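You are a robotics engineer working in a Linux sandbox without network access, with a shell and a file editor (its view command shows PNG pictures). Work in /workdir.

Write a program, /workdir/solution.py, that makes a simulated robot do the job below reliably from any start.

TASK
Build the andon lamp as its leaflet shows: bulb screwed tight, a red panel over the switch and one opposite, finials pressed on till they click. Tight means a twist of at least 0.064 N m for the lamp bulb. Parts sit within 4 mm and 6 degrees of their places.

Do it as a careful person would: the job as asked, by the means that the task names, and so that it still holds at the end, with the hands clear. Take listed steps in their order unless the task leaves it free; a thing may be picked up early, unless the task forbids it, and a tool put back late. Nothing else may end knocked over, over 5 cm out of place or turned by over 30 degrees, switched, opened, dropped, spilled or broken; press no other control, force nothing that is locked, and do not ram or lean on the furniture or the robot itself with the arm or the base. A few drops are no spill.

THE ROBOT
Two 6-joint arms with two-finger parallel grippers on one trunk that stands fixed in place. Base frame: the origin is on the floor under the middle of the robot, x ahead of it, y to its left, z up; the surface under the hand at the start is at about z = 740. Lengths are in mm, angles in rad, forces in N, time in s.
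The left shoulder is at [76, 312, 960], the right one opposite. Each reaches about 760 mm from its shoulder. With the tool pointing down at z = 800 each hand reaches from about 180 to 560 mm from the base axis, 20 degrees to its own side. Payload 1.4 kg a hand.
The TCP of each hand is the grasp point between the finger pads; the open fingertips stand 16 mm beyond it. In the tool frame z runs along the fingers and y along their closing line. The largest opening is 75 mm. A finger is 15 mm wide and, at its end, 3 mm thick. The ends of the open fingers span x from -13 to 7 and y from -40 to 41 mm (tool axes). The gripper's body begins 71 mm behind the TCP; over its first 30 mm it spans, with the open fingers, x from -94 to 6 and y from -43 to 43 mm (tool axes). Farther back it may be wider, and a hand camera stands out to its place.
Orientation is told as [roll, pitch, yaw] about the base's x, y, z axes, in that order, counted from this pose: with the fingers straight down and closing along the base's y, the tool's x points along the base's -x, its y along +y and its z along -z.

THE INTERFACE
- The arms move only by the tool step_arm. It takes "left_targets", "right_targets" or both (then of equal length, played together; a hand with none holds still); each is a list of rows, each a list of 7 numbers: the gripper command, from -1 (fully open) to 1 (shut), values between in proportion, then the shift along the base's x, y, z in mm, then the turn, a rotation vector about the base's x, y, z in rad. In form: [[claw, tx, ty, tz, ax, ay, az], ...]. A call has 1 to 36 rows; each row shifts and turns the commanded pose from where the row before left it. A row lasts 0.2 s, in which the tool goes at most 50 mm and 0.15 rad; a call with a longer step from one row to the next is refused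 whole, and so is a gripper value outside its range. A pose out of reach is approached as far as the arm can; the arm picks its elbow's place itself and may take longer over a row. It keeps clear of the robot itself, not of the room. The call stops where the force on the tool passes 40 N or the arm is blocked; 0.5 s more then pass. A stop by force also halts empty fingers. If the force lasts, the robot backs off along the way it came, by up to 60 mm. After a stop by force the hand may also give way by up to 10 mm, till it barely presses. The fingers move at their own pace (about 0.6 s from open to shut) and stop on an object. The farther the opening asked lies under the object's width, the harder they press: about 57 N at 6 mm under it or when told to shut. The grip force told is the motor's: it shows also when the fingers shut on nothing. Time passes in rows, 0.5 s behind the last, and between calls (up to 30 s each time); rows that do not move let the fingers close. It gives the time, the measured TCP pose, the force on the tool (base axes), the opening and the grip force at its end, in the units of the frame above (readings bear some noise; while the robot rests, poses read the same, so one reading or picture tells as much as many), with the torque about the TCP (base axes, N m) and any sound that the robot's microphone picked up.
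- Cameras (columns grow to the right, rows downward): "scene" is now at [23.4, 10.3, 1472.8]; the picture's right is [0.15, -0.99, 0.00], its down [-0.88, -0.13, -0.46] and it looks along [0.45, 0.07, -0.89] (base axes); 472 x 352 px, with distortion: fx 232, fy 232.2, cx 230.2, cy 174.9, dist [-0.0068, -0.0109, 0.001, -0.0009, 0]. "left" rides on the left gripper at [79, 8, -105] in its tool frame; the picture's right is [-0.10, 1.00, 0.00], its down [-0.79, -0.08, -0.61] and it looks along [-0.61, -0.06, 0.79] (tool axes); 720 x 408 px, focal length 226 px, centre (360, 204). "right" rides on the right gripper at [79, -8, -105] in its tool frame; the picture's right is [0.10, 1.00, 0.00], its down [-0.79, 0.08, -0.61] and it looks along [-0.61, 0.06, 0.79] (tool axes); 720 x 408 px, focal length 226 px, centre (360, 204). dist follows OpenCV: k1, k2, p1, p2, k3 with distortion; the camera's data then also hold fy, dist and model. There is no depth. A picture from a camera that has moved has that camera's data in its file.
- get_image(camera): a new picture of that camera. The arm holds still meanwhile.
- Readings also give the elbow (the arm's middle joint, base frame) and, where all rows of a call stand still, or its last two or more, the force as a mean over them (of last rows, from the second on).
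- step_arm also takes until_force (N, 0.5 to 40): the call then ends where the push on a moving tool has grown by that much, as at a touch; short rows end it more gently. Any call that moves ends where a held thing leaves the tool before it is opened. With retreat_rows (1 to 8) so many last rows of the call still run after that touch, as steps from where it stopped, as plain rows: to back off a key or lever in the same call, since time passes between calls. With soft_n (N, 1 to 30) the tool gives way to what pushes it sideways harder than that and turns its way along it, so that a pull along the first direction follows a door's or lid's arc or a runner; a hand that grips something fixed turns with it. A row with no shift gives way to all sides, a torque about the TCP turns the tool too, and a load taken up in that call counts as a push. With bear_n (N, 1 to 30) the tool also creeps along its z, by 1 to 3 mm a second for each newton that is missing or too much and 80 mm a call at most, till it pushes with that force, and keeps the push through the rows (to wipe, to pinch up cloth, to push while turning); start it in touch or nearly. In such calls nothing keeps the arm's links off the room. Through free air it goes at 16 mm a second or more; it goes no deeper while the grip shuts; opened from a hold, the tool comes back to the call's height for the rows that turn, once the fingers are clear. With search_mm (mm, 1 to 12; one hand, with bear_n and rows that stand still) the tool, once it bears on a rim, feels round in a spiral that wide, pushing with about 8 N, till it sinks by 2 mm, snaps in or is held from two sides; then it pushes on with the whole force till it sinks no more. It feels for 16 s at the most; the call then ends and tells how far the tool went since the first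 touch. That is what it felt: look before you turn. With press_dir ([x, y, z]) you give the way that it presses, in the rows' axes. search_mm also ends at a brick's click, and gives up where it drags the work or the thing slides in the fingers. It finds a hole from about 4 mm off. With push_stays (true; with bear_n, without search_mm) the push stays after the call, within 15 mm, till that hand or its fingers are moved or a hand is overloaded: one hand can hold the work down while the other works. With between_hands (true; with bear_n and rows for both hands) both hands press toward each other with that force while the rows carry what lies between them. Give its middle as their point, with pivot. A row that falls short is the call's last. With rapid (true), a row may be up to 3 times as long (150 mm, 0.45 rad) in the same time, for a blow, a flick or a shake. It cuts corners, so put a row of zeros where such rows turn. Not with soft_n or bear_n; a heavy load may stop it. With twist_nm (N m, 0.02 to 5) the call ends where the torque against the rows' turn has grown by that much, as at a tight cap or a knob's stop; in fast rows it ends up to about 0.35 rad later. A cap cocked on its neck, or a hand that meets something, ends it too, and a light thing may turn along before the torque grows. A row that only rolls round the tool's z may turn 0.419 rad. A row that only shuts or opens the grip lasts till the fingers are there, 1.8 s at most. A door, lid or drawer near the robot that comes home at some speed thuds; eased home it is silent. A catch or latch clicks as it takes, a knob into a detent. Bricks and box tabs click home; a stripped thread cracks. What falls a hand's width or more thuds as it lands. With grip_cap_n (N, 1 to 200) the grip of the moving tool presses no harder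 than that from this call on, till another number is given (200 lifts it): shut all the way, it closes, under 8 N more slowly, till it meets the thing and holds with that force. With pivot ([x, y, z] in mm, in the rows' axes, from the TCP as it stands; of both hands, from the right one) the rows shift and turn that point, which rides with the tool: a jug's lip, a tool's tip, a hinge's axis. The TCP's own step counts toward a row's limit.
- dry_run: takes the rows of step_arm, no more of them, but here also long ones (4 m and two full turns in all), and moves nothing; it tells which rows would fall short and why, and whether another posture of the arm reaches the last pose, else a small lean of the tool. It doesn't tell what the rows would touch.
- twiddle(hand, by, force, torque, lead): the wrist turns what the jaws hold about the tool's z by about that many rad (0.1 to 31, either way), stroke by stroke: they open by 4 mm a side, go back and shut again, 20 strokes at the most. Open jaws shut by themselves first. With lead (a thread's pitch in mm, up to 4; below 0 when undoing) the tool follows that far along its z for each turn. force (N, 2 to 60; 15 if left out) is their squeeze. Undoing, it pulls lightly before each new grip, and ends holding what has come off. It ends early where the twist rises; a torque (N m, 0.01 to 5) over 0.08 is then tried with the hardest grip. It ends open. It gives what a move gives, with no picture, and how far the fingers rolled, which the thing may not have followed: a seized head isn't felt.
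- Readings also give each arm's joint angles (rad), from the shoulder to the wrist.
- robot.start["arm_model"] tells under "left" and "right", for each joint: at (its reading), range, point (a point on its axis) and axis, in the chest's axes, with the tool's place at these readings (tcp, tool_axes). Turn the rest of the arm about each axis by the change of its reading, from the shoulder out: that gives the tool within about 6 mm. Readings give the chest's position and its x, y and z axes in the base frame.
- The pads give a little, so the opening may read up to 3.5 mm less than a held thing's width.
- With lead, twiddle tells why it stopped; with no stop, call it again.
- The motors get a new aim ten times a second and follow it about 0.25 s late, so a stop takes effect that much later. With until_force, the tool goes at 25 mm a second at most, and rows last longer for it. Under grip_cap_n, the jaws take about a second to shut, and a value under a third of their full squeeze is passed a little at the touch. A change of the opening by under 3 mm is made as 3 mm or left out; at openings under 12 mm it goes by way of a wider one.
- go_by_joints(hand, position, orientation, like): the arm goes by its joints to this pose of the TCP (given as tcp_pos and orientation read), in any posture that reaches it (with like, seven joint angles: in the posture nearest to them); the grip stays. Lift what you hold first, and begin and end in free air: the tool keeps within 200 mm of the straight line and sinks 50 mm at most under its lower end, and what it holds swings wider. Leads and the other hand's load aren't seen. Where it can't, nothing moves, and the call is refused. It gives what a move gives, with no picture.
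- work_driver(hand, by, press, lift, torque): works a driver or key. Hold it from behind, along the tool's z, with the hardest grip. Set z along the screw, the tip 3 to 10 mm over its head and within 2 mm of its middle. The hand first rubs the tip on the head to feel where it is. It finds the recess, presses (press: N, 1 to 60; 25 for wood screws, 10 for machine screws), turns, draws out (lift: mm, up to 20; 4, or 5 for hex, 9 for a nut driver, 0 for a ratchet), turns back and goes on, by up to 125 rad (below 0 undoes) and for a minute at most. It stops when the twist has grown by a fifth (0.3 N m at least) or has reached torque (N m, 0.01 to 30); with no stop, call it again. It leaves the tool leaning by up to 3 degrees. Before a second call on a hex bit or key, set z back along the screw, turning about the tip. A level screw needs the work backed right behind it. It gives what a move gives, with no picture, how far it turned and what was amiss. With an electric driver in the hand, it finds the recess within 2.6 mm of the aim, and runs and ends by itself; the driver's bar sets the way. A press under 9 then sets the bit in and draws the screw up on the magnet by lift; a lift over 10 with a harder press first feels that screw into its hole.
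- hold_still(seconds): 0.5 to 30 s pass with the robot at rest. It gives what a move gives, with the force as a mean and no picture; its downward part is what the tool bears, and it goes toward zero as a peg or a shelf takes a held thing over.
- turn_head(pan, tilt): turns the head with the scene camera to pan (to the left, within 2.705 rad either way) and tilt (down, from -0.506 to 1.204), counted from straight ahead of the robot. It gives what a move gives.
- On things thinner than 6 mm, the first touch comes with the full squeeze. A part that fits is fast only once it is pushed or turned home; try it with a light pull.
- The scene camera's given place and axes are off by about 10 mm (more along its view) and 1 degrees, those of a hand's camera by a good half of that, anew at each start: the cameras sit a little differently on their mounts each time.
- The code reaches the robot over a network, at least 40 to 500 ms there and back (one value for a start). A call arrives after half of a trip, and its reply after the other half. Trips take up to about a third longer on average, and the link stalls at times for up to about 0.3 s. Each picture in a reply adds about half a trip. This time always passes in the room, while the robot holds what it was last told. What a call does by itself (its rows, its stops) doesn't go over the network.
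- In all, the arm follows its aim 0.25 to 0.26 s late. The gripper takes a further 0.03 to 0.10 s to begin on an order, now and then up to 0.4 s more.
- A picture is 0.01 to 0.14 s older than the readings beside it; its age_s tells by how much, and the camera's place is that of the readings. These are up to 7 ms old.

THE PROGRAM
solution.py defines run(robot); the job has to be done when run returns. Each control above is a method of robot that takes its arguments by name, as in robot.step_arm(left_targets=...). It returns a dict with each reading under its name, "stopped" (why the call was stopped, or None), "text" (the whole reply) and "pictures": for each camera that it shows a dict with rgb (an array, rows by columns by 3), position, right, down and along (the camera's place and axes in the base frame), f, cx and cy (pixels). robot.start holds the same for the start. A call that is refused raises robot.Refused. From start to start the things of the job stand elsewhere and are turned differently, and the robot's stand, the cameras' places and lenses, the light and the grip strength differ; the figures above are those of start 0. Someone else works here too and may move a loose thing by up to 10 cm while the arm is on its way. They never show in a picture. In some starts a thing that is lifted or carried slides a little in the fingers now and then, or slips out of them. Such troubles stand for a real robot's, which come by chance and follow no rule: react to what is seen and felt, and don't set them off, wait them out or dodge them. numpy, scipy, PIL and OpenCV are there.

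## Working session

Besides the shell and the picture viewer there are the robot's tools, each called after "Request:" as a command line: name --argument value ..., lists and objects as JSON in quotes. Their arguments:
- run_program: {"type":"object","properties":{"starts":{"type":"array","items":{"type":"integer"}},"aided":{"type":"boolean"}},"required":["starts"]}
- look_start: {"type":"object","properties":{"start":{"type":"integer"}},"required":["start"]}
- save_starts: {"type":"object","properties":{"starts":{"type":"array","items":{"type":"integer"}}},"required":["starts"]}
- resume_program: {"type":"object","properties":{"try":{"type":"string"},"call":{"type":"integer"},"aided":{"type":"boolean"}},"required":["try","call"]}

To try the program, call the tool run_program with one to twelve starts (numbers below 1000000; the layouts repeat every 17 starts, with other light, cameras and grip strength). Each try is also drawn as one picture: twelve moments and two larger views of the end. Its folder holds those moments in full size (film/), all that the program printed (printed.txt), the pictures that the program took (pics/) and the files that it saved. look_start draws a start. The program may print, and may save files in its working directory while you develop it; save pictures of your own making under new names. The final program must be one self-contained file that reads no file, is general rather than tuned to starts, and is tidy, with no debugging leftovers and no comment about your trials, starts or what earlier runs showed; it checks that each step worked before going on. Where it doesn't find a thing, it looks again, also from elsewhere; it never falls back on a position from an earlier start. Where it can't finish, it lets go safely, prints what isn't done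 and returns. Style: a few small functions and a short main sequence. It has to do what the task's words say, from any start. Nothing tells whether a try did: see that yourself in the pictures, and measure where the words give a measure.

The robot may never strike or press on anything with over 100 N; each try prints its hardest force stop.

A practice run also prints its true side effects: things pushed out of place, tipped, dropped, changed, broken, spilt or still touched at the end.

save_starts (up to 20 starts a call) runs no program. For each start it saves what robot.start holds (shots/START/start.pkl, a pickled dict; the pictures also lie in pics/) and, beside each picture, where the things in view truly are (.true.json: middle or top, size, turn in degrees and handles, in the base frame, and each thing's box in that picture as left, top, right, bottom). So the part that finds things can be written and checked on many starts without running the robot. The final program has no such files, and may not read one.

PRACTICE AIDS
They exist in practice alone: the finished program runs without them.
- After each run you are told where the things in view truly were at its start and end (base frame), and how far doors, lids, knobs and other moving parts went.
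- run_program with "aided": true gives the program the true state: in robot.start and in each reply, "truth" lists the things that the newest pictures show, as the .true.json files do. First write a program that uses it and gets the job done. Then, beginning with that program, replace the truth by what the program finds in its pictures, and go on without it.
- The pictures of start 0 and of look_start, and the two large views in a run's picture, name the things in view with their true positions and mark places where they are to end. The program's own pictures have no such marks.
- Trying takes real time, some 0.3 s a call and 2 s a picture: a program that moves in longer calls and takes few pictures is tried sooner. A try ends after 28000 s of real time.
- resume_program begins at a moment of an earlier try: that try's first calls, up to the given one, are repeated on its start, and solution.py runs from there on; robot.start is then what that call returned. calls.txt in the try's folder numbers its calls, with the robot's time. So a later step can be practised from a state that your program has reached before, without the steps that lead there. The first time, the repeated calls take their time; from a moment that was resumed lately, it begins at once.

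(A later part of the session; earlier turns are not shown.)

```bash
cd /workdir && cat src/g_bench.py src/h_find.py src/i_detect.py
```

```text
# ---------------------------------------------------------------- the bench and what is on it

PARKED = np.array([-0.72, -0.05, 1.55, 1.4, 1.57, -0.3])
FIXED = np.zeros(6)
IN_RACK = np.array([0.8, 1.5, 0.3, 0.004, 0.02, 0.01])
NUDGED = np.array([2.0, 2.0, 0.015])
STANDING = np.array([0.5, 0.5, 0.3, 0.004, 0.004, 0.02])


class Thing:
    """Something on the bench.  While it is held, pose and cover are in the tool's frame."""

    def __init__(self, kind, T, spread=FIXED, landmark=False):
        self.kind, self.shape, self.pose = kind, SHAPES[kind], T
        self.cover, self.landmark, self.seated = np.diag(np.square(spread)), landmark, False
        self.rest, self.balks = None, 0


def kit():
    """The things whose places on the board are given."""
    things = [Thing("table", np.eye(4)), Thing("bin", np.eye(4))]
    things += [Thing(kind, np.eye(4), landmark=True) for kind in ("board", "stands", "base")]
    things += [Thing("post", pose([*stand, 88]), STANDING, True) for stand in STANDS]
    return things + [Thing(kind, pose([*rack, 62], np.pi / 2 * Z), IN_RACK)
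                     for kind, rack in zip(2 * ["red panel", "cream panel"], RACKS)]


class Bench:
    """The robot's picture of the bench, kept up to date with its cameras."""

    def __init__(self, robot):
        self.robot, self.things = robot, kit()
        self.arms = [Arm(robot, "left"), Arm(robot, "right")]
        self.head_error, self.last_seen, self.views = np.eye(4), {}, []
        self.base = next(thing for thing in self.things if thing.kind == "base")
        self.base.seated, self.lamp_cover = True, np.diag(NUDGED ** 2) / 25
        self.seats = lamp_seats(self.base)

    def other(self, arm):
        return self.arms[arm is self.arms[0]]

    def held(self):
        return self.arms[0].held or self.arms[1].held

    def next_seat(self, kind):
        return next(seat for seat in self.seats if seat.kind == kind and not seat.part)

    def loose(self):
        return [t for t in self.things if t.rest is not None and t not in (arm.held for arm in self.arms)]

    def bodies(self, without=()):
        """Shapes and poses of the things that no hand holds."""
        left_out = [*without, *(arm.held for arm in self.arms)]
        return [(thing.shape, thing.pose) for thing in self.things if thing not in left_out]

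    def arm_bodies(self, arm):
        forearm, wrist, tool = arm.frames(arm.q)
        hand = arm.hand() + [(BRACKET, np.eye(4))]
        return [(shape, tool @ T) for shape, T in hand] + list(zip(LIMBS, (forearm, wrist)))

    def obstacles(self, without=(), more=()):
        """What stands on the table and the board."""
        floor = [t for t in self.things if t.kind in ("table", "board")]
        return Obstacles(self.bodies([*without, *floor]) + list(more))

    def travel(self, arm, goal, shake=True):
        """Takes an arm to joint angles on a free way, once the other arm is parked."""
        other = self.other(arm)
        if abs(other.q - PARKED).max() > 0.1 and goal is not PARKED:
            self.travel(other, PARKED, shake=False)
        obstacles, load = Obstacles(self.bodies() + self.arm_bodies(other), ROOMY), arm.held and (arm.held.shape, arm.held.pose)
        width = max(arm.width, OPEN * (1 - arm.claw) / 2)
        arm.move(route(arm, goal, lambda q: arm_clearance(arm, q, obstacles, width, load)), shake)

    def look(self, arm, free=(), view=None):
        """Takes a picture, and corrects the poses of the arm, the lamp and the free things by it."""
        view = view or arm.picture()
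        spread, gain = arm.doubt()
        tool, eye = arm.tool, inv(arm.mount)
        held = [a.held for a in self.arms]
        marks = [t for t in self.things if t.kind not in ("table", "bin") and t not in [*free, *held]]
        view.pose = tool @ arm.mount

        def model(x):
            world = eye @ inv(nudged(tool, x[:6]))
            lamp = world @ self.lamp_slide(x[6:9])
            poses = [nudged(t.pose, step) for t, step in zip(free, x[9:].reshape(-1, 6))] + [t.pose for t in marks]
            return [[(t.shape, (lamp if t.seated else world) @ T) for t, T in zip([*free, *marks], poses)]]

        rest = self.bodies([*free, *marks]) + self.arm_bodies(self.other(arm))
        hand = arm.hand() + ([(arm.held.shape, arm.held.pose)] if arm.held else [])
        others = [(shape, inv(view.pose) @ T) for shape, T in rest] + [(shape, eye @ T) for shape, T in hand]
        prior = block_diag(spread, self.lamp_cover, *(t.cover + 1e-8 * np.eye(6) for t in free))
        faith = [1] * len(free) + [1 if t.landmark else 0.01 for t in marks]
        lost, view.quality = np.trace(spread[3:, 3:]) > 0.02 ** 2, -1
        for attempt in range(10 if lost else 1):
            trial = Fit([view], model, [others], prior, faith=faith)
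            trial.y[:6] = RANDOM.normal(0, 1, 6) * (attempt > 0)
            found, size = trial.align().support()
            quality = found @ (size * faith) / (size @ faith + 50)
            if quality > view.quality:
                fit, share, length, view.quality = trial, found, size, quality
            if quality > 0.6:
                break
        view.placed = bool(view.quality > (0.5 if lost else 0.25))
        for k, thing in enumerate(free):
            own = slice(6 * k + 9, 6 * k + 15)
            thing.pose, thing.cover = nudged(thing.pose, fit.x[own]), fit.covariance[own, own]
            thing.share, thing.length = share[k], length[k]
        if view.placed:
            arm.learn(fit.x[:6], spread - fit.covariance[:6, :6], gain)
            self.move_lamp(self.lamp_slide(fit.x[6:9]))
            self.lamp_cover = fit.covariance[6:9, 6:9] + np.diag(NUDGED ** 2) / 400
        view.pose = arm.tool @ arm.mount
        view.others = view.sees([body for a in self.arms for body in self.arm_bodies(a)])
        return view

    def lamp_slide(self, step):
        """The motion of the lamp when it slides and turns on the board."""
        return self.base.pose @ pose([*step[:2], 0], step[2] * Z) @ inv(self.base.pose)

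    def move_lamp(self, motion):
        for thing in self.things:
            if thing.seated:
                thing.pose = motion @ thing.pose

    def head_view(self):
        view = View(self.robot.get_image(camera="scene")["pictures"]["scene"])
        view.pose = self.head_error @ self.arms[0].stand @ view.told
        view.others = view.sees([body for arm in self.arms for body in self.arm_bodies(arm)])
        return view

    def find_board(self, view):
        """Sets the world frame from a picture of the head camera."""
        bodies = [(t.shape, t.pose) for t in self.things if t.kind != "table"]
        for _ in range(12):
            guess = pose([RANDOM.normal(465, 25), RANDOM.uniform(-100, 200), 751])
            view.pose = inv(guess) @ view.told

            def model(x):
                return [[(shape, inv(view.pose) @ pose(x[:3], x[3:]) @ T) for shape, T in bodies]]

            fit = Fit([view], model, [[(SHAPES["table"], inv(view.pose))]], [45, 70, 12, 0.015, 0.015, 0.04])
            share, _ = fit.search((8, 5, 3, 2, 1.2), 1200).refine().support()
            if share[3] > 0.5 and share.mean() > 0.4:
                world = guess @ pose(fit.x[:3], fit.x[3:])
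                scale = (view.told[2, 3] - 751) / (view.told[2, 3] - world[2, 3])
                upright = pose(view.told[:3, 3] + scale * (world - view.told)[:3, 3], twist(world)[5] * Z)
                self.head_error = inv(world) @ upright
                for arm in self.arms:
                    arm.stand = inv(upright)
                view.pose = inv(world) @ view.told
                return True
        return False

    def find_leaflet(self, view):
        others = [(shape, inv(view.pose) @ T) for shape, T in self.bodies()]
        best = 0, pose([150, 40, TABLE_TOP])
        for y in (-60, 10, 80, 150):
            def at(x):
                return pose([200 + x[0], y + x[1], TABLE_TOP], x[2] * Z)

            fit = Fit([view], lambda x: [[(SHAPES["leaflet"], inv(view.pose) @ at(x))]], [others], [30, 40, 0.08])
            share = fit.search((6, 3, 1.5)).refine().support()[0][0]
            if share > max(best[0], 0.4):
                best = share, at(fit.x)
        self.things.append(Thing("leaflet", best[1]))


def calibrate_mount(arm, views, widths):
    """Finds where the camera sits on the hand from the gripper's outline in its own pictures."""
    def model(x):
        return [[(shape, inv(nudged(arm.mount, x)) @ T) for shape, T in arm.hand(w)[:3]] for w in widths]

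    others = [[(MOTOR, inv(arm.mount))]] * len(views)
    fits = [Fit(views, model, others, [5, 5, 5, 0.008, 0.008, 0.008]).search((8, 5, 3, 2)).refine((4, 3, 2, 1.5))
            for _ in range(3)]
    best = max(fits, key=lambda fit: fit.support()[0].mean())
    arm.mount = nudged(arm.mount, best.x)


# ---------------------------------------------------------------- looking round

def ground(points):
    """Height of the board or the table under points."""
    x, y = points[..., 0], points[..., 1]
    return np.where((x > FELT[0][0] - 3) & (x < FELT[0][1] + 3) & (abs(y) < FELT[1][1] + 3), 0.0, TABLE_TOP)


def floor_grid(bench, step, centre, radius):
    """Points just over the places round a centre where a part may lie."""
    points = np.mgrid[-270:235:step, -540:600:step, 0:1].reshape(3, -1).T.astype(float)
    points = points[norm(points[:, :2] - centre[:2], axis=1) < radius]
    points[:, 2] = ground(points) + 10
    for leaflet in (t for t in bench.things if t.kind == "leaflet"):
        x, y, _ = apply(inv(leaflet.pose), points).T
        points = points[(x < 0) | (abs(y) > 215)]
    return points


def insight(view, camera, points, bodies):
    """How well a camera would show the points, from 0 where they are hidden to 1 where they are near."""
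    seen = apply(inv(camera), points)
    uv = view.project(seen)
    shown = view.holds(uv, 10) & (seen[:, 2] > 30)
    shown[shown] = view.cast(bodies, uv[shown])[0] > seen[shown, 2] - 2
    return shown * (1 - np.exp(-(320 / np.maximum(seen[:, 2], 150)) ** 4))


def viewpoints(bench, arm, points, wish, distance):
    """Reachable, roomy joint angles from which the hand camera looks at the points that are wished for."""
    n = 3000
    turns = spin(2, RANDOM.uniform(-np.pi, np.pi, n)) @ spin(1, RANDOM.normal(0, 0.4, n))
    tools = turns @ spin(0, RANDOM.normal(0, 0.3, n)) @ TOOL_DOWN
    spot = arm.mount[:3, 3] + np.outer(RANDOM.uniform(*distance, n), [-0.25, 0, 0.97])
    tools[:, :3, 3] = points[RANDOM.choice(len(points), n, p=wish / wish.sum())] - apply_each(tools, spot)
    q, reach = arm.angles(tools)
    q = q[(reach > 0.08) & (tools[:, 2, 3] > distance[0] - 115)][:150]
    return q[arm_clearance(arm, q, Obstacles(bench.bodies(), ROOMY), arm.width) >= ROOMY]


def best_viewpoint(bench, arms, points, wish, distance):
    """The arm and joint angles with which a hand camera shows most of the points that are wished for."""
    best, wanted = (0, None, None), wish > 0.05 * wish.max()
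    for arm in arms:
        lens = View(bench.robot.start["pictures"][arm.name])
        hand = [(shape, inv(arm.mount) @ T) for shape, T in arm.hand()]
        change = abs(bench.other(arm).q - PARKED).max() > 0.1
        for q in viewpoints(bench, arm, points, wish, distance)[:40]:
            camera = arm.frames(q)[2] @ arm.mount
            bodies = [(shape, inv(camera) @ T) for shape, T in bench.bodies()] + hand
            worth = wish[wanted] @ insight(lens, camera, points[wanted], bodies)
            worth /= 1 + 0.1 * abs(q - arm.q).max() + 0.4 * change
            if worth > best[0]:
                best = worth, arm, q
    return best[1:]


# ---------------------------------------------------------------- finding loose parts

UPRIGHT, ON_SIDE, ON_END, UPSIDE_DOWN = (pose(turn=np.pi / 2 * t) for t in (0 * X, X, Y, 2 * X))
# For each kind of part: its main material, and the ways in which it can lie.
LOOKS = {
    "battery": ("green", [UPRIGHT, pose(turn=0.55 * X), ON_SIDE, ON_END]),
    "holder": ("white", [UPRIGHT, ON_SIDE, UPSIDE_DOWN]),
    "bulb": ("glass", [ON_END, pose(turn=2.1 * Y)]),
    "plain rail": ("dark", [UPRIGHT, ON_SIDE]),
    "lipped rail": ("light", [UPRIGHT, ON_SIDE, UPSIDE_DOWN]),
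    "finial": ("brass", [UPRIGHT, ON_END]),
    "post": ("post", [ON_END]),
    "red panel": ("red", [ON_SIDE]),
    "cream panel": ("cream", [ON_SIDE]),
}
ROUND, REVERSIBLE = ("bulb", "finial"), ("battery", "plain rail")
HUES = np.array([[1, -1, 0], [0, -1, 1], [1 / 3, 1 / 3, 1 / 3]], np.float32).T
WARMTH = np.array([0.025, -0.045, -0.04])
SURE, LIKELY, POSSIBLE = 0.42, 0.3, 0.15
LYING_FLAT = np.array([3, 3, 0.3, 0.005, 0.005, 0.12])
LYING_ASLANT = np.array([3, 3, 3, 0.12, 0.12, 0.12])


def coarse_grid(view):
    return np.mgrid[2:view.size[1]:4, 2:view.size[0]:4][::-1].transpose(1, 2, 0)


def mask(view, bodies):
    """For every fourth pixel, the depth up to which a part would show apart from the bodies, and their material."""
    uv = coarse_grid(view)
    depth, _, material, _ = view.cast(bodies, uv.reshape(-1, 2))
    low = apply(view.pose, view.rays(uv.reshape(-1, 2)) * depth[:, None])[:, 2] < 1
    floor = low & np.isin(material, [MATERIAL[name] for name in ("felt", "table", "light")])
    depth = np.where(floor, depth + 25, depth - 45).reshape(uv.shape[:2])
    return cv2.erode(depth, np.ones((2, 2))), material.reshape(uv.shape[:2])


def study(bench, view):
    """Prepares a picture for finding parts: masks what stands there anyway, and takes colours against the felt."""
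    view.open, material = mask(view, view.sees(bench.bodies(bench.loose())) + view.others)
    colour, usual = np.log(view.smooth(0.7) + 25), LOG_COLOUR[MATERIAL["felt"]]
    felt = colour[2::4, 2::4][material == MATERIAL["felt"]]
    felt = np.percentile(felt, 55, axis=0) if len(felt) > 50 else usual
    view.tint = (colour - felt.astype(np.float32)) @ HUES
    view.palette = (np.minimum(LOG_COLOUR - usual + felt, np.log(275)) - felt) @ HUES
    return view


def likeness(view, tint, material):
    """How much colours look like a material, from 0 to 1, in plain light, in glare or in light thrown back by wood."""
    mean = view.palette[MATERIAL[material]]
    glare = 0.25 * (view.palette[MATERIAL["white"]] - mean)
    spread = [0.04, 0.04, 0.12 if mean[2] > 0 else 0.22] + np.array([0.2, 0.2, 0.1]) * abs(mean)
    cover = np.diag(spread ** 2) + np.outer(glare, glare) + np.outer(WARMTH, WARMTH)
    off = (tint - (mean + 0.3 * glare).astype(np.float32)) @ np.linalg.cholesky(inv(cover)).astype(np.float32)
    return 1 / (1 + np.einsum("...i,...i", off, off) / 6) ** 2


def probe(view, points):
    """Colours at points[n, m] of the world, and the weight of each: zero where it is hidden."""
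    seen = apply(inv(view.pose).astype(np.float32), points.astype(np.float32))
    uv = view.project(seen).astype(np.float32)
    cell = (uv / 4).astype(int)
    depth = view.depth[cell[..., 1].clip(0, len(view.depth) - 1), cell[..., 0].clip(0, view.depth.shape[1] - 1)]
    z = np.maximum(seen[..., 2], 1)
    weight = (view.holds(uv) & (z > 30) & (z < depth)) * np.minimum(view.f / z, 1.5)
    return np.concatenate([cv2.remap(view.tint, rows, None, cv2.INTER_LINEAR)
                           for rows in np.array_split(uv, len(uv) // 30000 + 1)]), weight


def resting(kind, rest):
    """A part lying on z = 0 in one of its ways."""
    T = LOOKS[kind][1][rest]
    return raised(T, -apply(T, SHAPES[kind].points)[:, 2].min())


@functools.cache
def stencil(kind, rest):
    """Points of a part just inside and just outside its outline as seen from above; of a round part, from the side."""
    T = ON_END if kind in ROUND else LOOKS[kind][1][rest]
    above = View(dict(f=9000, cx=100.5, cy=100.5, rgb=np.zeros((201, 201, 3)),
                      right=X, down=-Y, along=-Z, position=9000 * Z))
    uv = np.mgrid[:201, :201][::-1].reshape(2, -1).T
    depth = above.cast([(SHAPES[kind], inv(above.pose) @ T)], uv)[0].reshape(201, 201)
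    inset = cv2.distanceTransform((depth < 9100).astype(np.uint8), cv2.DIST_L2, 5)
    ring = cv2.findContours((inset > 3).astype(np.uint8), cv2.RETR_EXTERNAL, cv2.CHAIN_APPROX_NONE)[0][0][:, 0]
    count = 12 + len(ring) // 16
    u, v = ring[np.arange(count) * len(ring) // count].T
    dv, du = np.gradient(cv2.GaussianBlur(inset, (0, 0), 1.5))
    inside = np.c_[u - 100, 100 - v, (9000 - depth[v, u]) * (kind not in ROUND)]
    outside = inside + 7 * unit(np.c_[-du[v, u], dv[v, u], np.zeros(count)])
    return apply(inv(T), inside), apply(inv(T), outside)


def stencil_scores(kind, rest, poses, views):
    """How well the pictures show a part's colour inside its outline and another outside, at each pose."""
    inside, outside = stencil(kind, rest)
    axes, places = poses[:, :3, :3].transpose(0, 2, 1).copy(), poses[:, None, :3, 3]
    score, total = 0, 0.5 * len(inside)
    for view in views:
        if kind in ROUND:
            axes[:, 1] = unit(np.cross(axes[:, 2], places[:, 0] - view.pose[:3, 3]))
        (a, weight), (b, _) = probe(view, inside @ axes + places), probe(view, outside @ axes + places)
        contrast, like = np.sqrt(np.einsum("...i,...i", a - b, a - b)), likeness(view, a, LOOKS[kind][0])
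        if kind == "bulb":
            like = np.where(inside[:, 2] < -12, 0.3 + 0.5 * likeness(view, a, "steel"), like)
        score += (weight * like * contrast / (contrast + 0.15)).sum(1)
        total += weight.sum(1)
    return score / total


def proposals(kind, views, places):
    """Likely poses of a kind of part near the places, the best first, each with its way of lying."""
    material, rests = LOOKS[kind]
    round_about = 16 * np.array([0 * X, X, Y, -X, -Y])
    salience, total = 0, 0.5
    for view in views:
        tint, weight = probe(view, places[:, None] + round_about)
        contrast = norm(tint[:, 1:] - tint[:, :1], axis=2).max(1)
        salience += weight[:, 0] * likeness(view, tint[:, 0], material) * contrast / (contrast + 0.15)
        total += weight[:, 0]
    chance = (salience / total) ** 4 + 1e-12
    found = []
    for rest in range(len(rests)):
        T, inside = resting(kind, rest), stencil(kind, rest)[0]
        n = 300 * len(inside) if len(places) > 5000 else 80 * len(inside)
        poses = spin(2, RANDOM.uniform(0, 2 * np.pi, n)) @ T
        anchors = apply_each(poses, inside[RANDOM.integers(len(inside), size=n)] * RANDOM.uniform(0.6, 1, (n, 1)))
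        poses[:, :2, 3] += (places[RANDOM.choice(len(places), n, p=chance / chance.sum())] - anchors)[:, :2]
        poses[:, 2, 3] += ground(poses[:, :3, 3])
        size = norm(inside, axis=1).max()
        for jitter in (1.0, 0.7, 0.4, 0.25, 0):
            scores = stencil_scores(kind, rest, poses, views)
            best = distinct(poses, scores, 0.3 * size, 16 if jitter else 8)
            poses, scores = poses[best], scores[best]
            if jitter:
                poses = np.concatenate([poses, jittered(np.repeat(poses, 40, axis=0), size, jitter)])
        found += [(score, rest, T) for score, T in zip(scores, poses)]
    return sorted(found, key=lambda item: -item[0])


def distinct(poses, scores, apart, count):
    """Indices of the best poses that differ in place or heading."""
    marks = np.c_[poses[:, :3, 3] / apart, 0.8 * poses[:, :2, 2], 0.02 * apart * poses[:, :2, 0]]
    scores, chosen = scores.copy(), []
    while len(chosen) < count and scores.max() >= 0:
        chosen.append(scores.argmax())
        scores[norm(marks - marks[chosen[-1]], axis=1) < 1] = -1
    return chosen


def jittered(poses, size, scale):
    steps = RANDOM.normal(0, scale, (len(poses), 6))
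    turns = Rotation.from_rotvec(steps[:, 3:] * [3, 3, 6] / max(size, 20)).as_matrix()
    out = poses.copy()
    out[:, :3, :3] = turns @ poses[:, :3, :3]
    out[:, :3, 3] += steps[:, :3] * [3, 3, 2]
    out[:, :2, 3] += poses[:, :2, 0] * RANDOM.normal(0, scale * size / 8, (len(poses), 1))
    return out


def fitted(kind, T, spread, views, bodies, blurs=(2, 1.2)):
    """A part fitted to pictures from a first guess, with the share of its outline that they confirm."""
    def model(x):
        return [[(SHAPES[kind], inv(view.pose) @ nudged(T, x))] for view in views]

    others = [view.sees(bodies) + view.others for view in views]
    fit = Fit(views, model, others, spread, 3.0).search(blurs, 90 * len(blurs)).refine()
    part = Thing(kind, nudged(T, fit.x))
    part.cover, part.share, part.length = fit.covariance, *(value[0] for value in fit.support())
    return part


def level(kind, rest, T):
    """The pose near T in which a part lies flat on the board or the table."""
    flat = resting(kind, rest)
    turn = T @ inv(flat)
    flat = pose([*T[:2, 3], 0], np.arctan2(turn[1, 0] - turn[0, 1], turn[0, 0] + turn[1, 1]) * Z) @ flat
    points = apply(flat, skin(SHAPES[kind], 6))
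    return raised(flat, np.percentile(ground(points[points[:, 2] < 2.5]), 60))


def settled(kind, rest, T, views, bodies):
    """The better of two fits: lying flat on the board or the table, or lying aslant."""
    flat, aslant = (fitted(kind, *guess, views, bodies)
                    for guess in ((level(kind, rest, T), LYING_FLAT), (T, LYING_ASLANT)))
    flat.share += 0.04 + 1.5 / norm(SHAPES[kind].points, axis=1).max()
    part = max(flat, aslant, key=lambda part: part.share)
    part.merit = part.share * np.sqrt(0.03 + stencil_scores(kind, rest, part.pose[None], views)[0])
    part.rest, part.flat = rest, part is flat
    if kind in REVERSIBLE and part.pose[2, 2] < -0.3:
        part.pose = part.pose @ UPSIDE_DOWN
    return part


def detect(bench, kind, views, places, hint=None):
    """The likeliest part of this kind that the pictures show near the places and that is not known yet."""
    bodies = bench.bodies()
    known, loose = Obstacles(bodies), [(t.shape, t.pose) for t in bench.loose()]
    for view in views:
        view.depth = np.minimum(view.open, mask(view, view.sees(loose))[0]) if loose else view.open
    places = places[known.gaps(places) > 3]
    guesses = proposals(kind, views, places) if len(places) else []
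    if hint:
        guesses.insert(0, (guesses[0][0] if guesses else 0, hint.rest, hint.pose))
    found, reach = None, 6 + 0.4 * norm(SHAPES[kind].points, axis=1).max()
    for _ in range(5):
        if not guesses or found and (found.merit > SURE or guesses[0][0] < 0.1):
            break
        place = guesses[0][2][:3, 3]
        here = [g for g in guesses if norm(g[2][:3, 3] - place) < reach]
        guesses = [g for g in guesses if norm(g[2][:3, 3] - place) >= reach]
        best = sorted(views, key=lambda view: -probe(view, place[None, None] + 8 * np.eye(3))[1].sum())[:3]
        parts = [settled(kind, rest, T, best, bodies) for score, rest, T in here[:6] if score >= 0.65 * here[0][0]]
        parts = [part for part in parts if known.gaps(part.pose[None, :3, 3])[0] > 0]
        found = max(parts + [found] * bool(found), key=lambda part: part.merit, default=None)
    return found
```

```bash
cd /workdir && cat src/j_plan.py src/k_seats.py src/l_survey.py
```

```text
# ---------------------------------------------------------------- choosing grasps

def round_pinches(height, width):
    return [((0, 0, height), np.cos(a) * X + np.sin(a) * Y, width, 0) for a in np.arange(12) * np.pi / 12]


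PANEL_PINCHES = [((x, 0, z), Y, 4, abs(x) / 30 + (53 - z) / 30) for x in (-32, -16, 0, 16, 32) for z in (53, 38)]
# For each kind of part: its pinches (middle, closing line, width, price), how far past the middle
# the fingertips may reach, and how many turns about its z axis leave it the same.
HOLDS = {
    "battery": ([((0, 0, 5), Y, 30, 0), ((0, 0, 5), X, 46, 2), ((0, 0, 0), Z, 17, 3), ((0, 0, 0), Y, 30, 1)], (3.5,), 2),
    "holder": (round_pinches(6, 26.5), (8,), 4),
    "bulb": (round_pinches(10.5, 32), (8, 12), 24),
    "post": ([((0, 0, z), axis, 18.5, 0.3 + z / 100) for z in (-30, -5, 20, 40) for axis in (X, Y)], (12, 4), 4),
    "red panel": (PANEL_PINCHES, (8,), 2),
    "cream panel": (PANEL_PINCHES, (8,), 2),
    "plain rail": ([((x, 0, 0.5), Y, 18.2, abs(x) / 30) for x in (-35, -18, 0, 18, 35)]
                   + [((x, 0, 0), Z, 11, 0.5) for x in (-30, 0, 30, -68, 68)], (3.5, 2), 2),
    "lipped rail": ([((x, 0, 5), Y, 18.2, abs(x) / 30) for x in (-35, -18, 0, 18, 35)]
                    + [((x, 0, 0), Z, 22, 0.5) for x in (-25, 0, 25)]
                    + [((x, 0, 5.5), Z, 11, 1.0) for x in (-68, 68)], (4, 7), 2),
    "finial": (round_pinches(-2, 15.6) + [((0, 0, 0), Z, 18.7, 2)], (2, 4), 24),
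    "base": ([((x, 47.2 * s, 30), Y, 48, 0) for x in (-4, -2, 0, 2, 4) for s in (1, -1)], (8,), 1),
}
# The ways of lying, as in LOOKS, in which a part may be put down, and how far it may lean when it is let go.
PUT_DOWN = {"battery": [(0, 0), (0, 0.7)], "holder": [(0, 0), (1, 0)], "bulb": [(0, 0)], "post": [(0, 0)], "finial": [(0, 0), (1, 0)],
            "plain rail": [(0, 0), (0, 0.75)], "lipped rail": [(0, 0), (0, 0.4)]}
COMPACT = ("battery", "holder", "bulb", "finial")
# A grasp: the tool's pose in the part's frame, the width held, a price, the length of the approach, the middle
# between the pads, and the width once a part that was taken askew has turned flat between them.
GRASP = np.dtype([("tool", float, (4, 4)), ("width", float), ("price", float), ("approach", float),
                  ("middle", float, 3), ("narrow", float)])
SPARE, LIFT, HOVER = 13.0, 30.0, 12.0
LEEWAY = np.array([0, 0, 0, 0.14, 0, 0])
LAMP_ZONE, PART_ZONE = Shape(box("room", 600, 230, 50)), Shape(box("room", 130, 130, 50))


def swept(x, z):
    """Whether points in the tool's frame lie where the fingers close."""
    return (x < 8) & (x > -9 - 0.9 * (16 - z)) & (z < 17.5)


@functools.cache
def grasps(kind):
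    """All ways to hold a kind of part squarely."""
    pinches, overlaps, _ = HOLDS[kind]
    rows = []
    for (middle, axis, width, price), sign, overlap in itertools.product(pinches, (1, -1), overlaps):
        for angle in np.radians(np.arange(0, 360, 5)):
            z = pose(turn=angle * axis)[:3, :3] @ (Y if axis[2] else -Z)
            T = frame(np.cross(sign * axis, z), sign * axis, z, middle - (16 - overlap) * z)
            x, y, z = apply(inv(T), skin(SHAPES[kind], 3)).T
            bumps = swept(x, z) & (abs(y) > width / 2 + 1.5) & (abs(y) < width / 2 + 30)
            bumps |= (z < -58) & (x > -98) & (x < 12) | (z < -88) & (x < 108) & (x > 0)
            if not bumps.any():
                approach = np.clip(42 - z[(x < 8) & (x > -30)].min(), 40, 100)
                rows.append((T, width, price + 0.05 * (max(overlaps) - overlap), approach, middle, width))
    return np.array(rows, GRASP)


def grasps_askew(part):
    """Grasps that close level, turned aside from the square ones; they serve to carry a part to a better place."""
    holds, up, found = grasps(part.kind), part.pose[2, :3], []
    holds = holds[(abs(holds["tool"][:, :3, 1] @ up) < 0.3) & (holds["tool"][:, :3, 2] @ up < 0)]
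    closing = holds["tool"][:, :3, 1]
    levelling = Rotation.from_rotvec(np.cross(up, closing) * (closing @ up)[:, None])
    for angle in (-0.7, -0.45, -0.22, 0, 0.22, 0.45, 0.7):
        turned, turn = holds.copy(), (Rotation.from_rotvec(angle * up) * levelling).as_matrix()
        turned["tool"][:, :3, 3] -= holds["middle"]
        turned["tool"][:, :3] = turn @ turned["tool"][:, :3]
        turned["tool"][:, :3, 3] += holds["middle"]
        x, y, z = apply_each(inv(turned["tool"])[:, None], skin(part.shape, 4)).T
        turned["width"] = np.maximum(2 * (abs(y) * swept(x, z)).max(0), holds["width"] + 0.1)
        turned["price"] += 2 + 5 * abs(angle)
        found.append(turned[turned["width"] < OPEN - SPARE])
    return np.concatenate(found)


def alike(kind, T):
    """All poses in which a part looks as it does at T."""
    return T @ spin(2, np.arange(HOLDS[kind][2]) * 2 * np.pi / HOLDS[kind][2])


def height_of_hand(arm, tools, widths):
    """How far the hand stays above the board or the table."""
    corners = [(finger.points[:12], s / 2) for finger, s in zip(arm.fingers, (1, -1))]
    corners += [(shape.points[::step] - 3 * Z, 0) for shape, step in ((arm.palm, 1), (MOTOR, 2), (BRACKET, 1))]
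    points = np.concatenate([p + np.multiply.outer(widths * s, Y)[:, None] for p, s in corners], axis=1)
    points = points @ tools[:, :3, :3].transpose(0, 2, 1) + tools[:, None, :3, 3]
    height = points[..., 2] - ground(points)
    return np.minimum(height[:, :24].min(1), height[:, 24:].min(1) - 6)


def stance_costs(arm, obstacles, poses, holds, rise, prices=0, exact=True):
    """Costs[pose, grasp] of holding a part at these poses with these grasps: infinite where the arm cannot
    reach or has no room to come and go, along its fingers when empty and straight up with the part.
    Unless it has to be exact, the hand may lean a little to spare the wrist."""
    limit, leeway = 200 if exact else 400, np.multiply.outer([[not exact], [1], [1], [not exact], [not exact]], LEEWAY)
    tool = (poses[:, None] @ holds["tool"]).reshape(-1, 4, 4)
    prices = np.broadcast_to(prices + holds["price"], (len(poses), len(holds))).ravel()
    cost, holds = np.full(len(tool), np.inf), np.tile(holds, len(poses))
    rows = np.flatnonzero((tool[:, 2, 2] < 0.05) & np.isfinite(prices))
    rows = rows[arm.rough_reach(tool[rows]) > -0.2]
    rows = rows[np.argsort(prices[rows] + tool[rows, 2, 2] + RANDOM.uniform(0, 3, len(rows)))[:12 * limit]]
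    above = height_of_hand(arm, tool[rows], holds["width"][rows] + SPARE)
    rows, above = rows[above > 0.5], above[above > 0.5]
    if len(rows):
        tool, back = tool[rows], -holds["approach"][rows]
        q, reach = arm.angles(np.stack([tool, tool @ slid(back / 2, Z), tool @ slid(back, Z),
                                        raised(tool, rise / 2), raised(tool, rise)]))
        keep = np.flatnonzero((reach > -1).all(0) & (reach_left(q - leeway).min(0) > 0.03) & (np.ptp(q, axis=0).max(1) < 0.9))
        tilt, reach = np.arccos(-tool[:, 2, 2].clip(-1, 1)), reach.min(0)
        rough = prices[rows] + 12 * (0.2 - reach).clip(0) + 1.2 * tilt ** 2 + 0.6 / above.clip(0.3, 6)
        keep = keep[np.argsort(rough[keep] + RANDOM.uniform(0, 2, len(keep)))]
        for batch in np.array_split(keep, len(keep) // limit + 1):
            if len(batch) and np.isfinite(cost).sum() < limit / 3:
                width = np.tile(holds["width"][rows[batch]] + SPARE, 5)
                room = arm_clearance(arm, q[:, batch].reshape(-1, 6), obstacles, width).reshape(5, -1).min(0)
                cost[rows[batch]] = np.where(room > 1, rough[batch] + 6 / room.clip(0.5, 12), np.inf)
    return cost.reshape(len(poses), -1)


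class Move:
    """Take a part with this arm and grasp, and bring it to this pose: its seat, or a rest on the board."""

    def __init__(self, cost=np.inf, part=None, arm=None, hold=None, goal=None):
        self.cost, self.part, self.arm, self.hold, self.goal = cost, part, arm, hold, goal
        self.rest = self.ends = None


def cheapest(moves):
    return min(moves, key=lambda move: move.cost, default=Move())


def first_holds(bench, part, at=None, obstacles=None, askew=False):
    """For each arm that can take a part, or that holds it: the grasps, priced for taking it."""
    for arm in bench.arms:
        if arm.held is part and at is None:
            return [(arm, np.array([(inv(part.pose), arm.width, 0, arm.approach, 0 * X, arm.width)], GRASP))]
    found, obstacles = [], obstacles or bench.obstacles([part])
    for arm in bench.arms:
        holds, poses = grasps_askew(part) if askew else grasps(part.kind).copy(), (part.pose if at is None else at)[None]
        holds["price"] = stance_costs(arm, obstacles, poses, holds, LIFT, exact=False)[0]
        found += [(arm, holds[np.isfinite(holds["price"])])]
    return [(arm, holds) for arm, holds in found if len(holds)]


def pick_price(bench, part, obstacles):
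    """The price of the cheapest grasp that gets a part away from where it lies."""
    for askew in (False, True)[:1 + (part.kind in COMPACT)]:
        prices = [holds["price"].min() for _, holds in first_holds(bench, part, None, obstacles, askew)]
        if min(prices, default=np.inf) < 7:
            break
    return min(prices, default=np.inf)


def best_move(bench, part, options, goals, rise, prices=0):
    """The cheapest way to bring a part to one of the goals with one of the arms and grasps on offer."""
    moves = []
    for arm, holds in options:
        cost = stance_costs(arm, bench.obstacles([part]), goals, holds, rise, np.reshape(prices, (-1, 1)))
        goal, k = np.unravel_index(cost.argmin(), cost.shape)
        moves.append(Move(cost[goal, k], part, arm, holds[k], goals[goal]))
    return cheapest(moves)


def free_spots(bench, part, rest, lean, count, shun):
    """Poses, drawn at random, in which a part could be put down on the board, clear of the lamp and the shunned."""
    lying = pose(turn=lean * X) @ LOOKS[part.kind][1][rest]
    lying = raised(lying, 4 * (lean > 0) - apply(lying, part.shape.points)[:, 2].min())
    poses = spin(2, RANDOM.uniform(0, 2 * np.pi, 600)) @ lying
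    poses[:, :2, 3] = RANDOM.uniform([-170, -400], [90, 400], (600, 2))
    zones = [(LAMP_ZONE, bench.base.pose)] + [(PART_ZONE, pose(thing.pose[:3, 3])) for thing in shun]
    room = bench.obstacles([part], zones).clearance(part.shape, poses, 10, berth=20)
    on_board = ground(apply_each(poses[:, None], 1.1 * part.shape.points[::3])).min(1) == 0
    return poses[np.argsort(-room - 100 * on_board)[:min(count, (on_board & (room > 0)).sum())]]


def detour(bench, part, options, shun):
    """A move that puts a part down where the rest of its way to a seat is cheap."""
    moves, seat = [], bench.next_seat(part.kind)
    for _, (rest, lean) in itertools.product(range(10), PUT_DOWN.get(part.kind, ()) if options else ()):
        spots = free_spots(bench, part, rest, lean, 4, shun)
        if len(spots):
            move = best_move(bench, part, options, np.concatenate([alike(part.kind, T) for T in spots]), LIFT, lean)
            if move.cost < np.inf:
                move.rest, move.ends = rest, level(part.kind, rest, move.goal)
                move.cost += min(seat.best_move(bench, part, first_holds(bench, part, move.ends)).cost, 40)
                moves.append(move)
            if sum(move.cost < 25 for move in moves) > 4 or len(moves) > 9:
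                break
    return cheapest(moves)


def way_aside(bench, part, shun=()):
    """The cheapest detour, with a grasp askew if the square ones are dear."""
    move = detour(bench, part, first_holds(bench, part), shun)
    if move.cost > 13 and part.kind in COMPACT and not bench.held():
        return cheapest([move, detour(bench, part, first_holds(bench, part, askew=True), shun)])
    return move


def in_the_way(bench, part):
    """The things that are best moved before a part is taken."""
    near = [t for t in bench.things if t is not part and not t.seated and t.kind in PUT_DOWN]
    near = sorted(near, key=lambda thing: norm((thing.pose - part.pose)[:2, 3]))[:4]
    best = np.inf, ()
    for others in (c for count in range(5) for c in itertools.combinations(near, count)):
        if 8 * len(others) + 2 < best[0]:
            price = 8 * len(others) + pick_price(bench, part, bench.obstacles([part, *others]))
            best = min(best, (price, others), key=lambda pair: pair[0])
    return best[1]


# ---------------------------------------------------------------- the lamp as the leaflet shows it

POST_FOOT, POST_TOP = BASE_TOP - 19.6, BASE_TOP + 125.2


class Seat:
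    """Where a part belongs on the base.

    The part begins to go in at the height entry above that place, and is let go at one of the drops.
    A part with no lead-in goes in corner first: slopes tell how it leans for that, along x and y.
    """

    def __init__(self, base, kind, place, entry, across=False, drops=(0,), posts=(), slopes=(0, 0)):
        self.base, self.kind, self.entry, self.drops, self.posts = base, kind, entry, drops, posts
        self.local, self.slopes, self.part = pose(place, across * np.pi / 2 * Z), np.array([*slopes, 0]), None

    @property
    def pose(self):
        """The seat follows the base, and the posts that it rests on."""
        T = self.base.pose @ self.local
        if not self.posts or not all(seat.part for seat in self.posts):
            return T
        tops = np.array([apply(seat.part.pose, 70 * Z) for seat in self.posts])
        ought = np.array([apply(seat.pose, 70 * Z) for seat in self.posts])
        span, usual = tops[-1] - tops[0], ought[-1] - ought[0]
        return nudged(T, np.r_[(tops - ought).mean(0)[:2], 0, 0, 0, np.cross(usual, span)[2] / 110 ** 2])

    def aside(self):
        """A panel waits a little inward of its seat, clear of the pins."""
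        return -14 * unit((self.pose - self.base.pose)[:3, 3] * [1, 1, 0]) * ("panel" in self.kind)

    def best_move(self, bench, part, options):
        return cheapest(best_move(bench, part, options, alike(self.kind, raised(self.pose, drop)),
                                  self.entry + HOVER - drop, 3 * rank) for rank, drop in enumerate(self.drops))


def lamp_seats(base):
    """All seats in the order of the leaflet."""
    seat = functools.partial(Seat, base)
    posts = {(a, b): seat("post", (55 * a, 55 * b, POST_FOOT + 88), 19.6, slopes=(0.07, 0.07)) for a, b in CORNERS}
    seats = [seat("battery", (0, 0, POCKET_FLOOR + 8.1), 16.5, True, (7, 10), slopes=(0.045, 0.03)),
             seat("holder", (0, 0, RECESS_FLOOR + 15.5), 5.6, slopes=(0.028, 0.028)),
             seat("bulb", (0, 0, RECESS_FLOOR + 31 + 18), 13.3, slopes=(0.1, 0.1)), *posts.values()]

    def sides(kind, height, entry, across, drop):
        way = np.array([across, not across])
        return [seat(kind, (*(55 * s * way), height), entry, across, (0, drop),
                     [posts[(s, t) if across else (t, s)] for t in (1, -1)], 0.07 * ~way * ("panel" in kind))
                for s in (1, -1)]

    seats += sides("red panel", BASE_TOP + 62.5, 124.5, True, 20) + sides("cream panel", BASE_TOP + 62.5, 124.5, False, 20)
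    seats += sides("plain rail", POST_TOP + 5.5, 31.5, False, 18) + sides("lipped rail", POST_TOP + 11, 20.5, True, 13)
    return seats + [seat("finial", (55 * a, 55 * b, POST_TOP + 23 + 9.1), 8.5, posts=[post])
                    for (a, b), post in posts.items()]


# ---------------------------------------------------------------- searching the bench

KIT = {"battery": 1, "holder": 1, "bulb": 1, "plain rail": 2, "lipped rail": 2, "finial": 4,
       "post": 4, "red panel": 2, "cream panel": 2}


def missing(bench, kind):
    return KIT[kind] - sum(thing.kind == kind for thing in bench.things)


def glance(bench, points, wish, distance, arms=None):
    """Takes a picture from where a hand shows most of the points wished for; tells how well it shows each."""
    arm, q = best_viewpoint(bench, arms or bench.arms, points, wish, distance)
    if arm:
        bench.travel(arm, q, shake=False)
        view = bench.look(arm)
        if view.placed:
            bench.views = bench.views[-8:] + [study(bench, view)]
            return insight(view, view.pose, points, view.sees(bench.bodies()) + view.others)
    return np.zeros(len(points))


def look_closer(bench, part):
    """What a close picture makes of a doubtful part."""
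    points = part.pose[:3, 3] + 12 * np.array([X, Y, -X, -Y, Z]) + 4 * Z
    glance(bench, points, np.ones(5), (160, 280))
    return detect(bench, part.kind, bench.views, floor_grid(bench, 4, part.pose[:3, 3], 35), part)


def note_parts(bench, kind, places):
    """Adds the missing parts of a kind that the latest pictures show; gives the places that are still open."""
    doubts = 0
    while missing(bench, kind) and bench.views and doubts < 2:
        part = first = detect(bench, kind, bench.views, places)
        if not part or part.merit < POSSIBLE:
            break
        if part.merit < LIKELY:
            part = look_closer(bench, part)
        print("  found", kind, first.pose[:3, 3].round(), round(first.merit, 2), part and (part.pose[:3, 3].round(), part.rest, part.flat, round(part.merit, 2)), true(kind, first.pose[:3, 3]))  #dbg
        if part and part.merit > 0.85 * LIKELY:
            bench.things.append(part)
        else:
            doubts, places = doubts + 1, places[norm(places - first.pose[:3, 3], axis=1) > 30]
    return places


def look_round(bench, kinds, centre, radius, batches):
    """Takes batches of pictures round a point from ever new places, till no part of these kinds is missing."""
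    points = floor_grid(bench, 20, centre, radius)
    points = points[bench.obstacles().gaps(points) > 5]
    wish, places = np.ones(len(points)), dict.fromkeys(kinds, floor_grid(bench, 4, centre, radius))
    for shots in batches if len(points) else ():
        if any(missing(bench, kind) for kind in kinds):
            for _ in range(shots):
                wish *= 1 - 0.97 * glance(bench, points, wish, (185, 380))
            places = {kind: note_parts(bench, kind, places[kind]) for kind in kinds}


def calibrate(bench):
    """Parks the arms, and finds where their cameras sit."""
    start = bench.robot.start
    for arm in bench.arms:
        arm.claw = 0.6
        arm.move([PARKED])
        calibrate_mount(arm, [View(start["pictures"][arm.name]), arm.picture()],
                        [start[arm.name + "_grip_width"], arm.width])
    return True


def find_board(bench):
    """Finds the board and the leaflet with the head camera."""
    for pan, tilt in ((None, None), (0.1, 1.0), (-0.2, 0.9), (0.4, 0.9)):
        if pan is not None:
            bench.robot.turn_head(pan=pan, tilt=tilt)
        view = bench.head_view()
        if bench.find_board(view):
            bench.find_leaflet(view)
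            bench.views = [study(bench, view)]
            return True
    raise Setback("the board with the lamp base is not in sight")


def get_bearings(bench, arm):
    """Shows the board to a hand's camera from high up, for a first measure of the arm's errors."""
    corners = np.c_[70 * np.array(CORNERS), np.full(4, BASE_TOP + 1)]
    if not glance(bench, corners, np.ones(4), (330, 420), [arm]).any():
        raise Setback(f"the {arm.name} hand's camera does not find the board")
    return True


def survey(bench):
    """Looks for all loose parts; those that stay hidden are looked for again when their turn comes."""
    look_round(bench, KIT, 0 * X, 700, (6, 3, 3))
    return True
```

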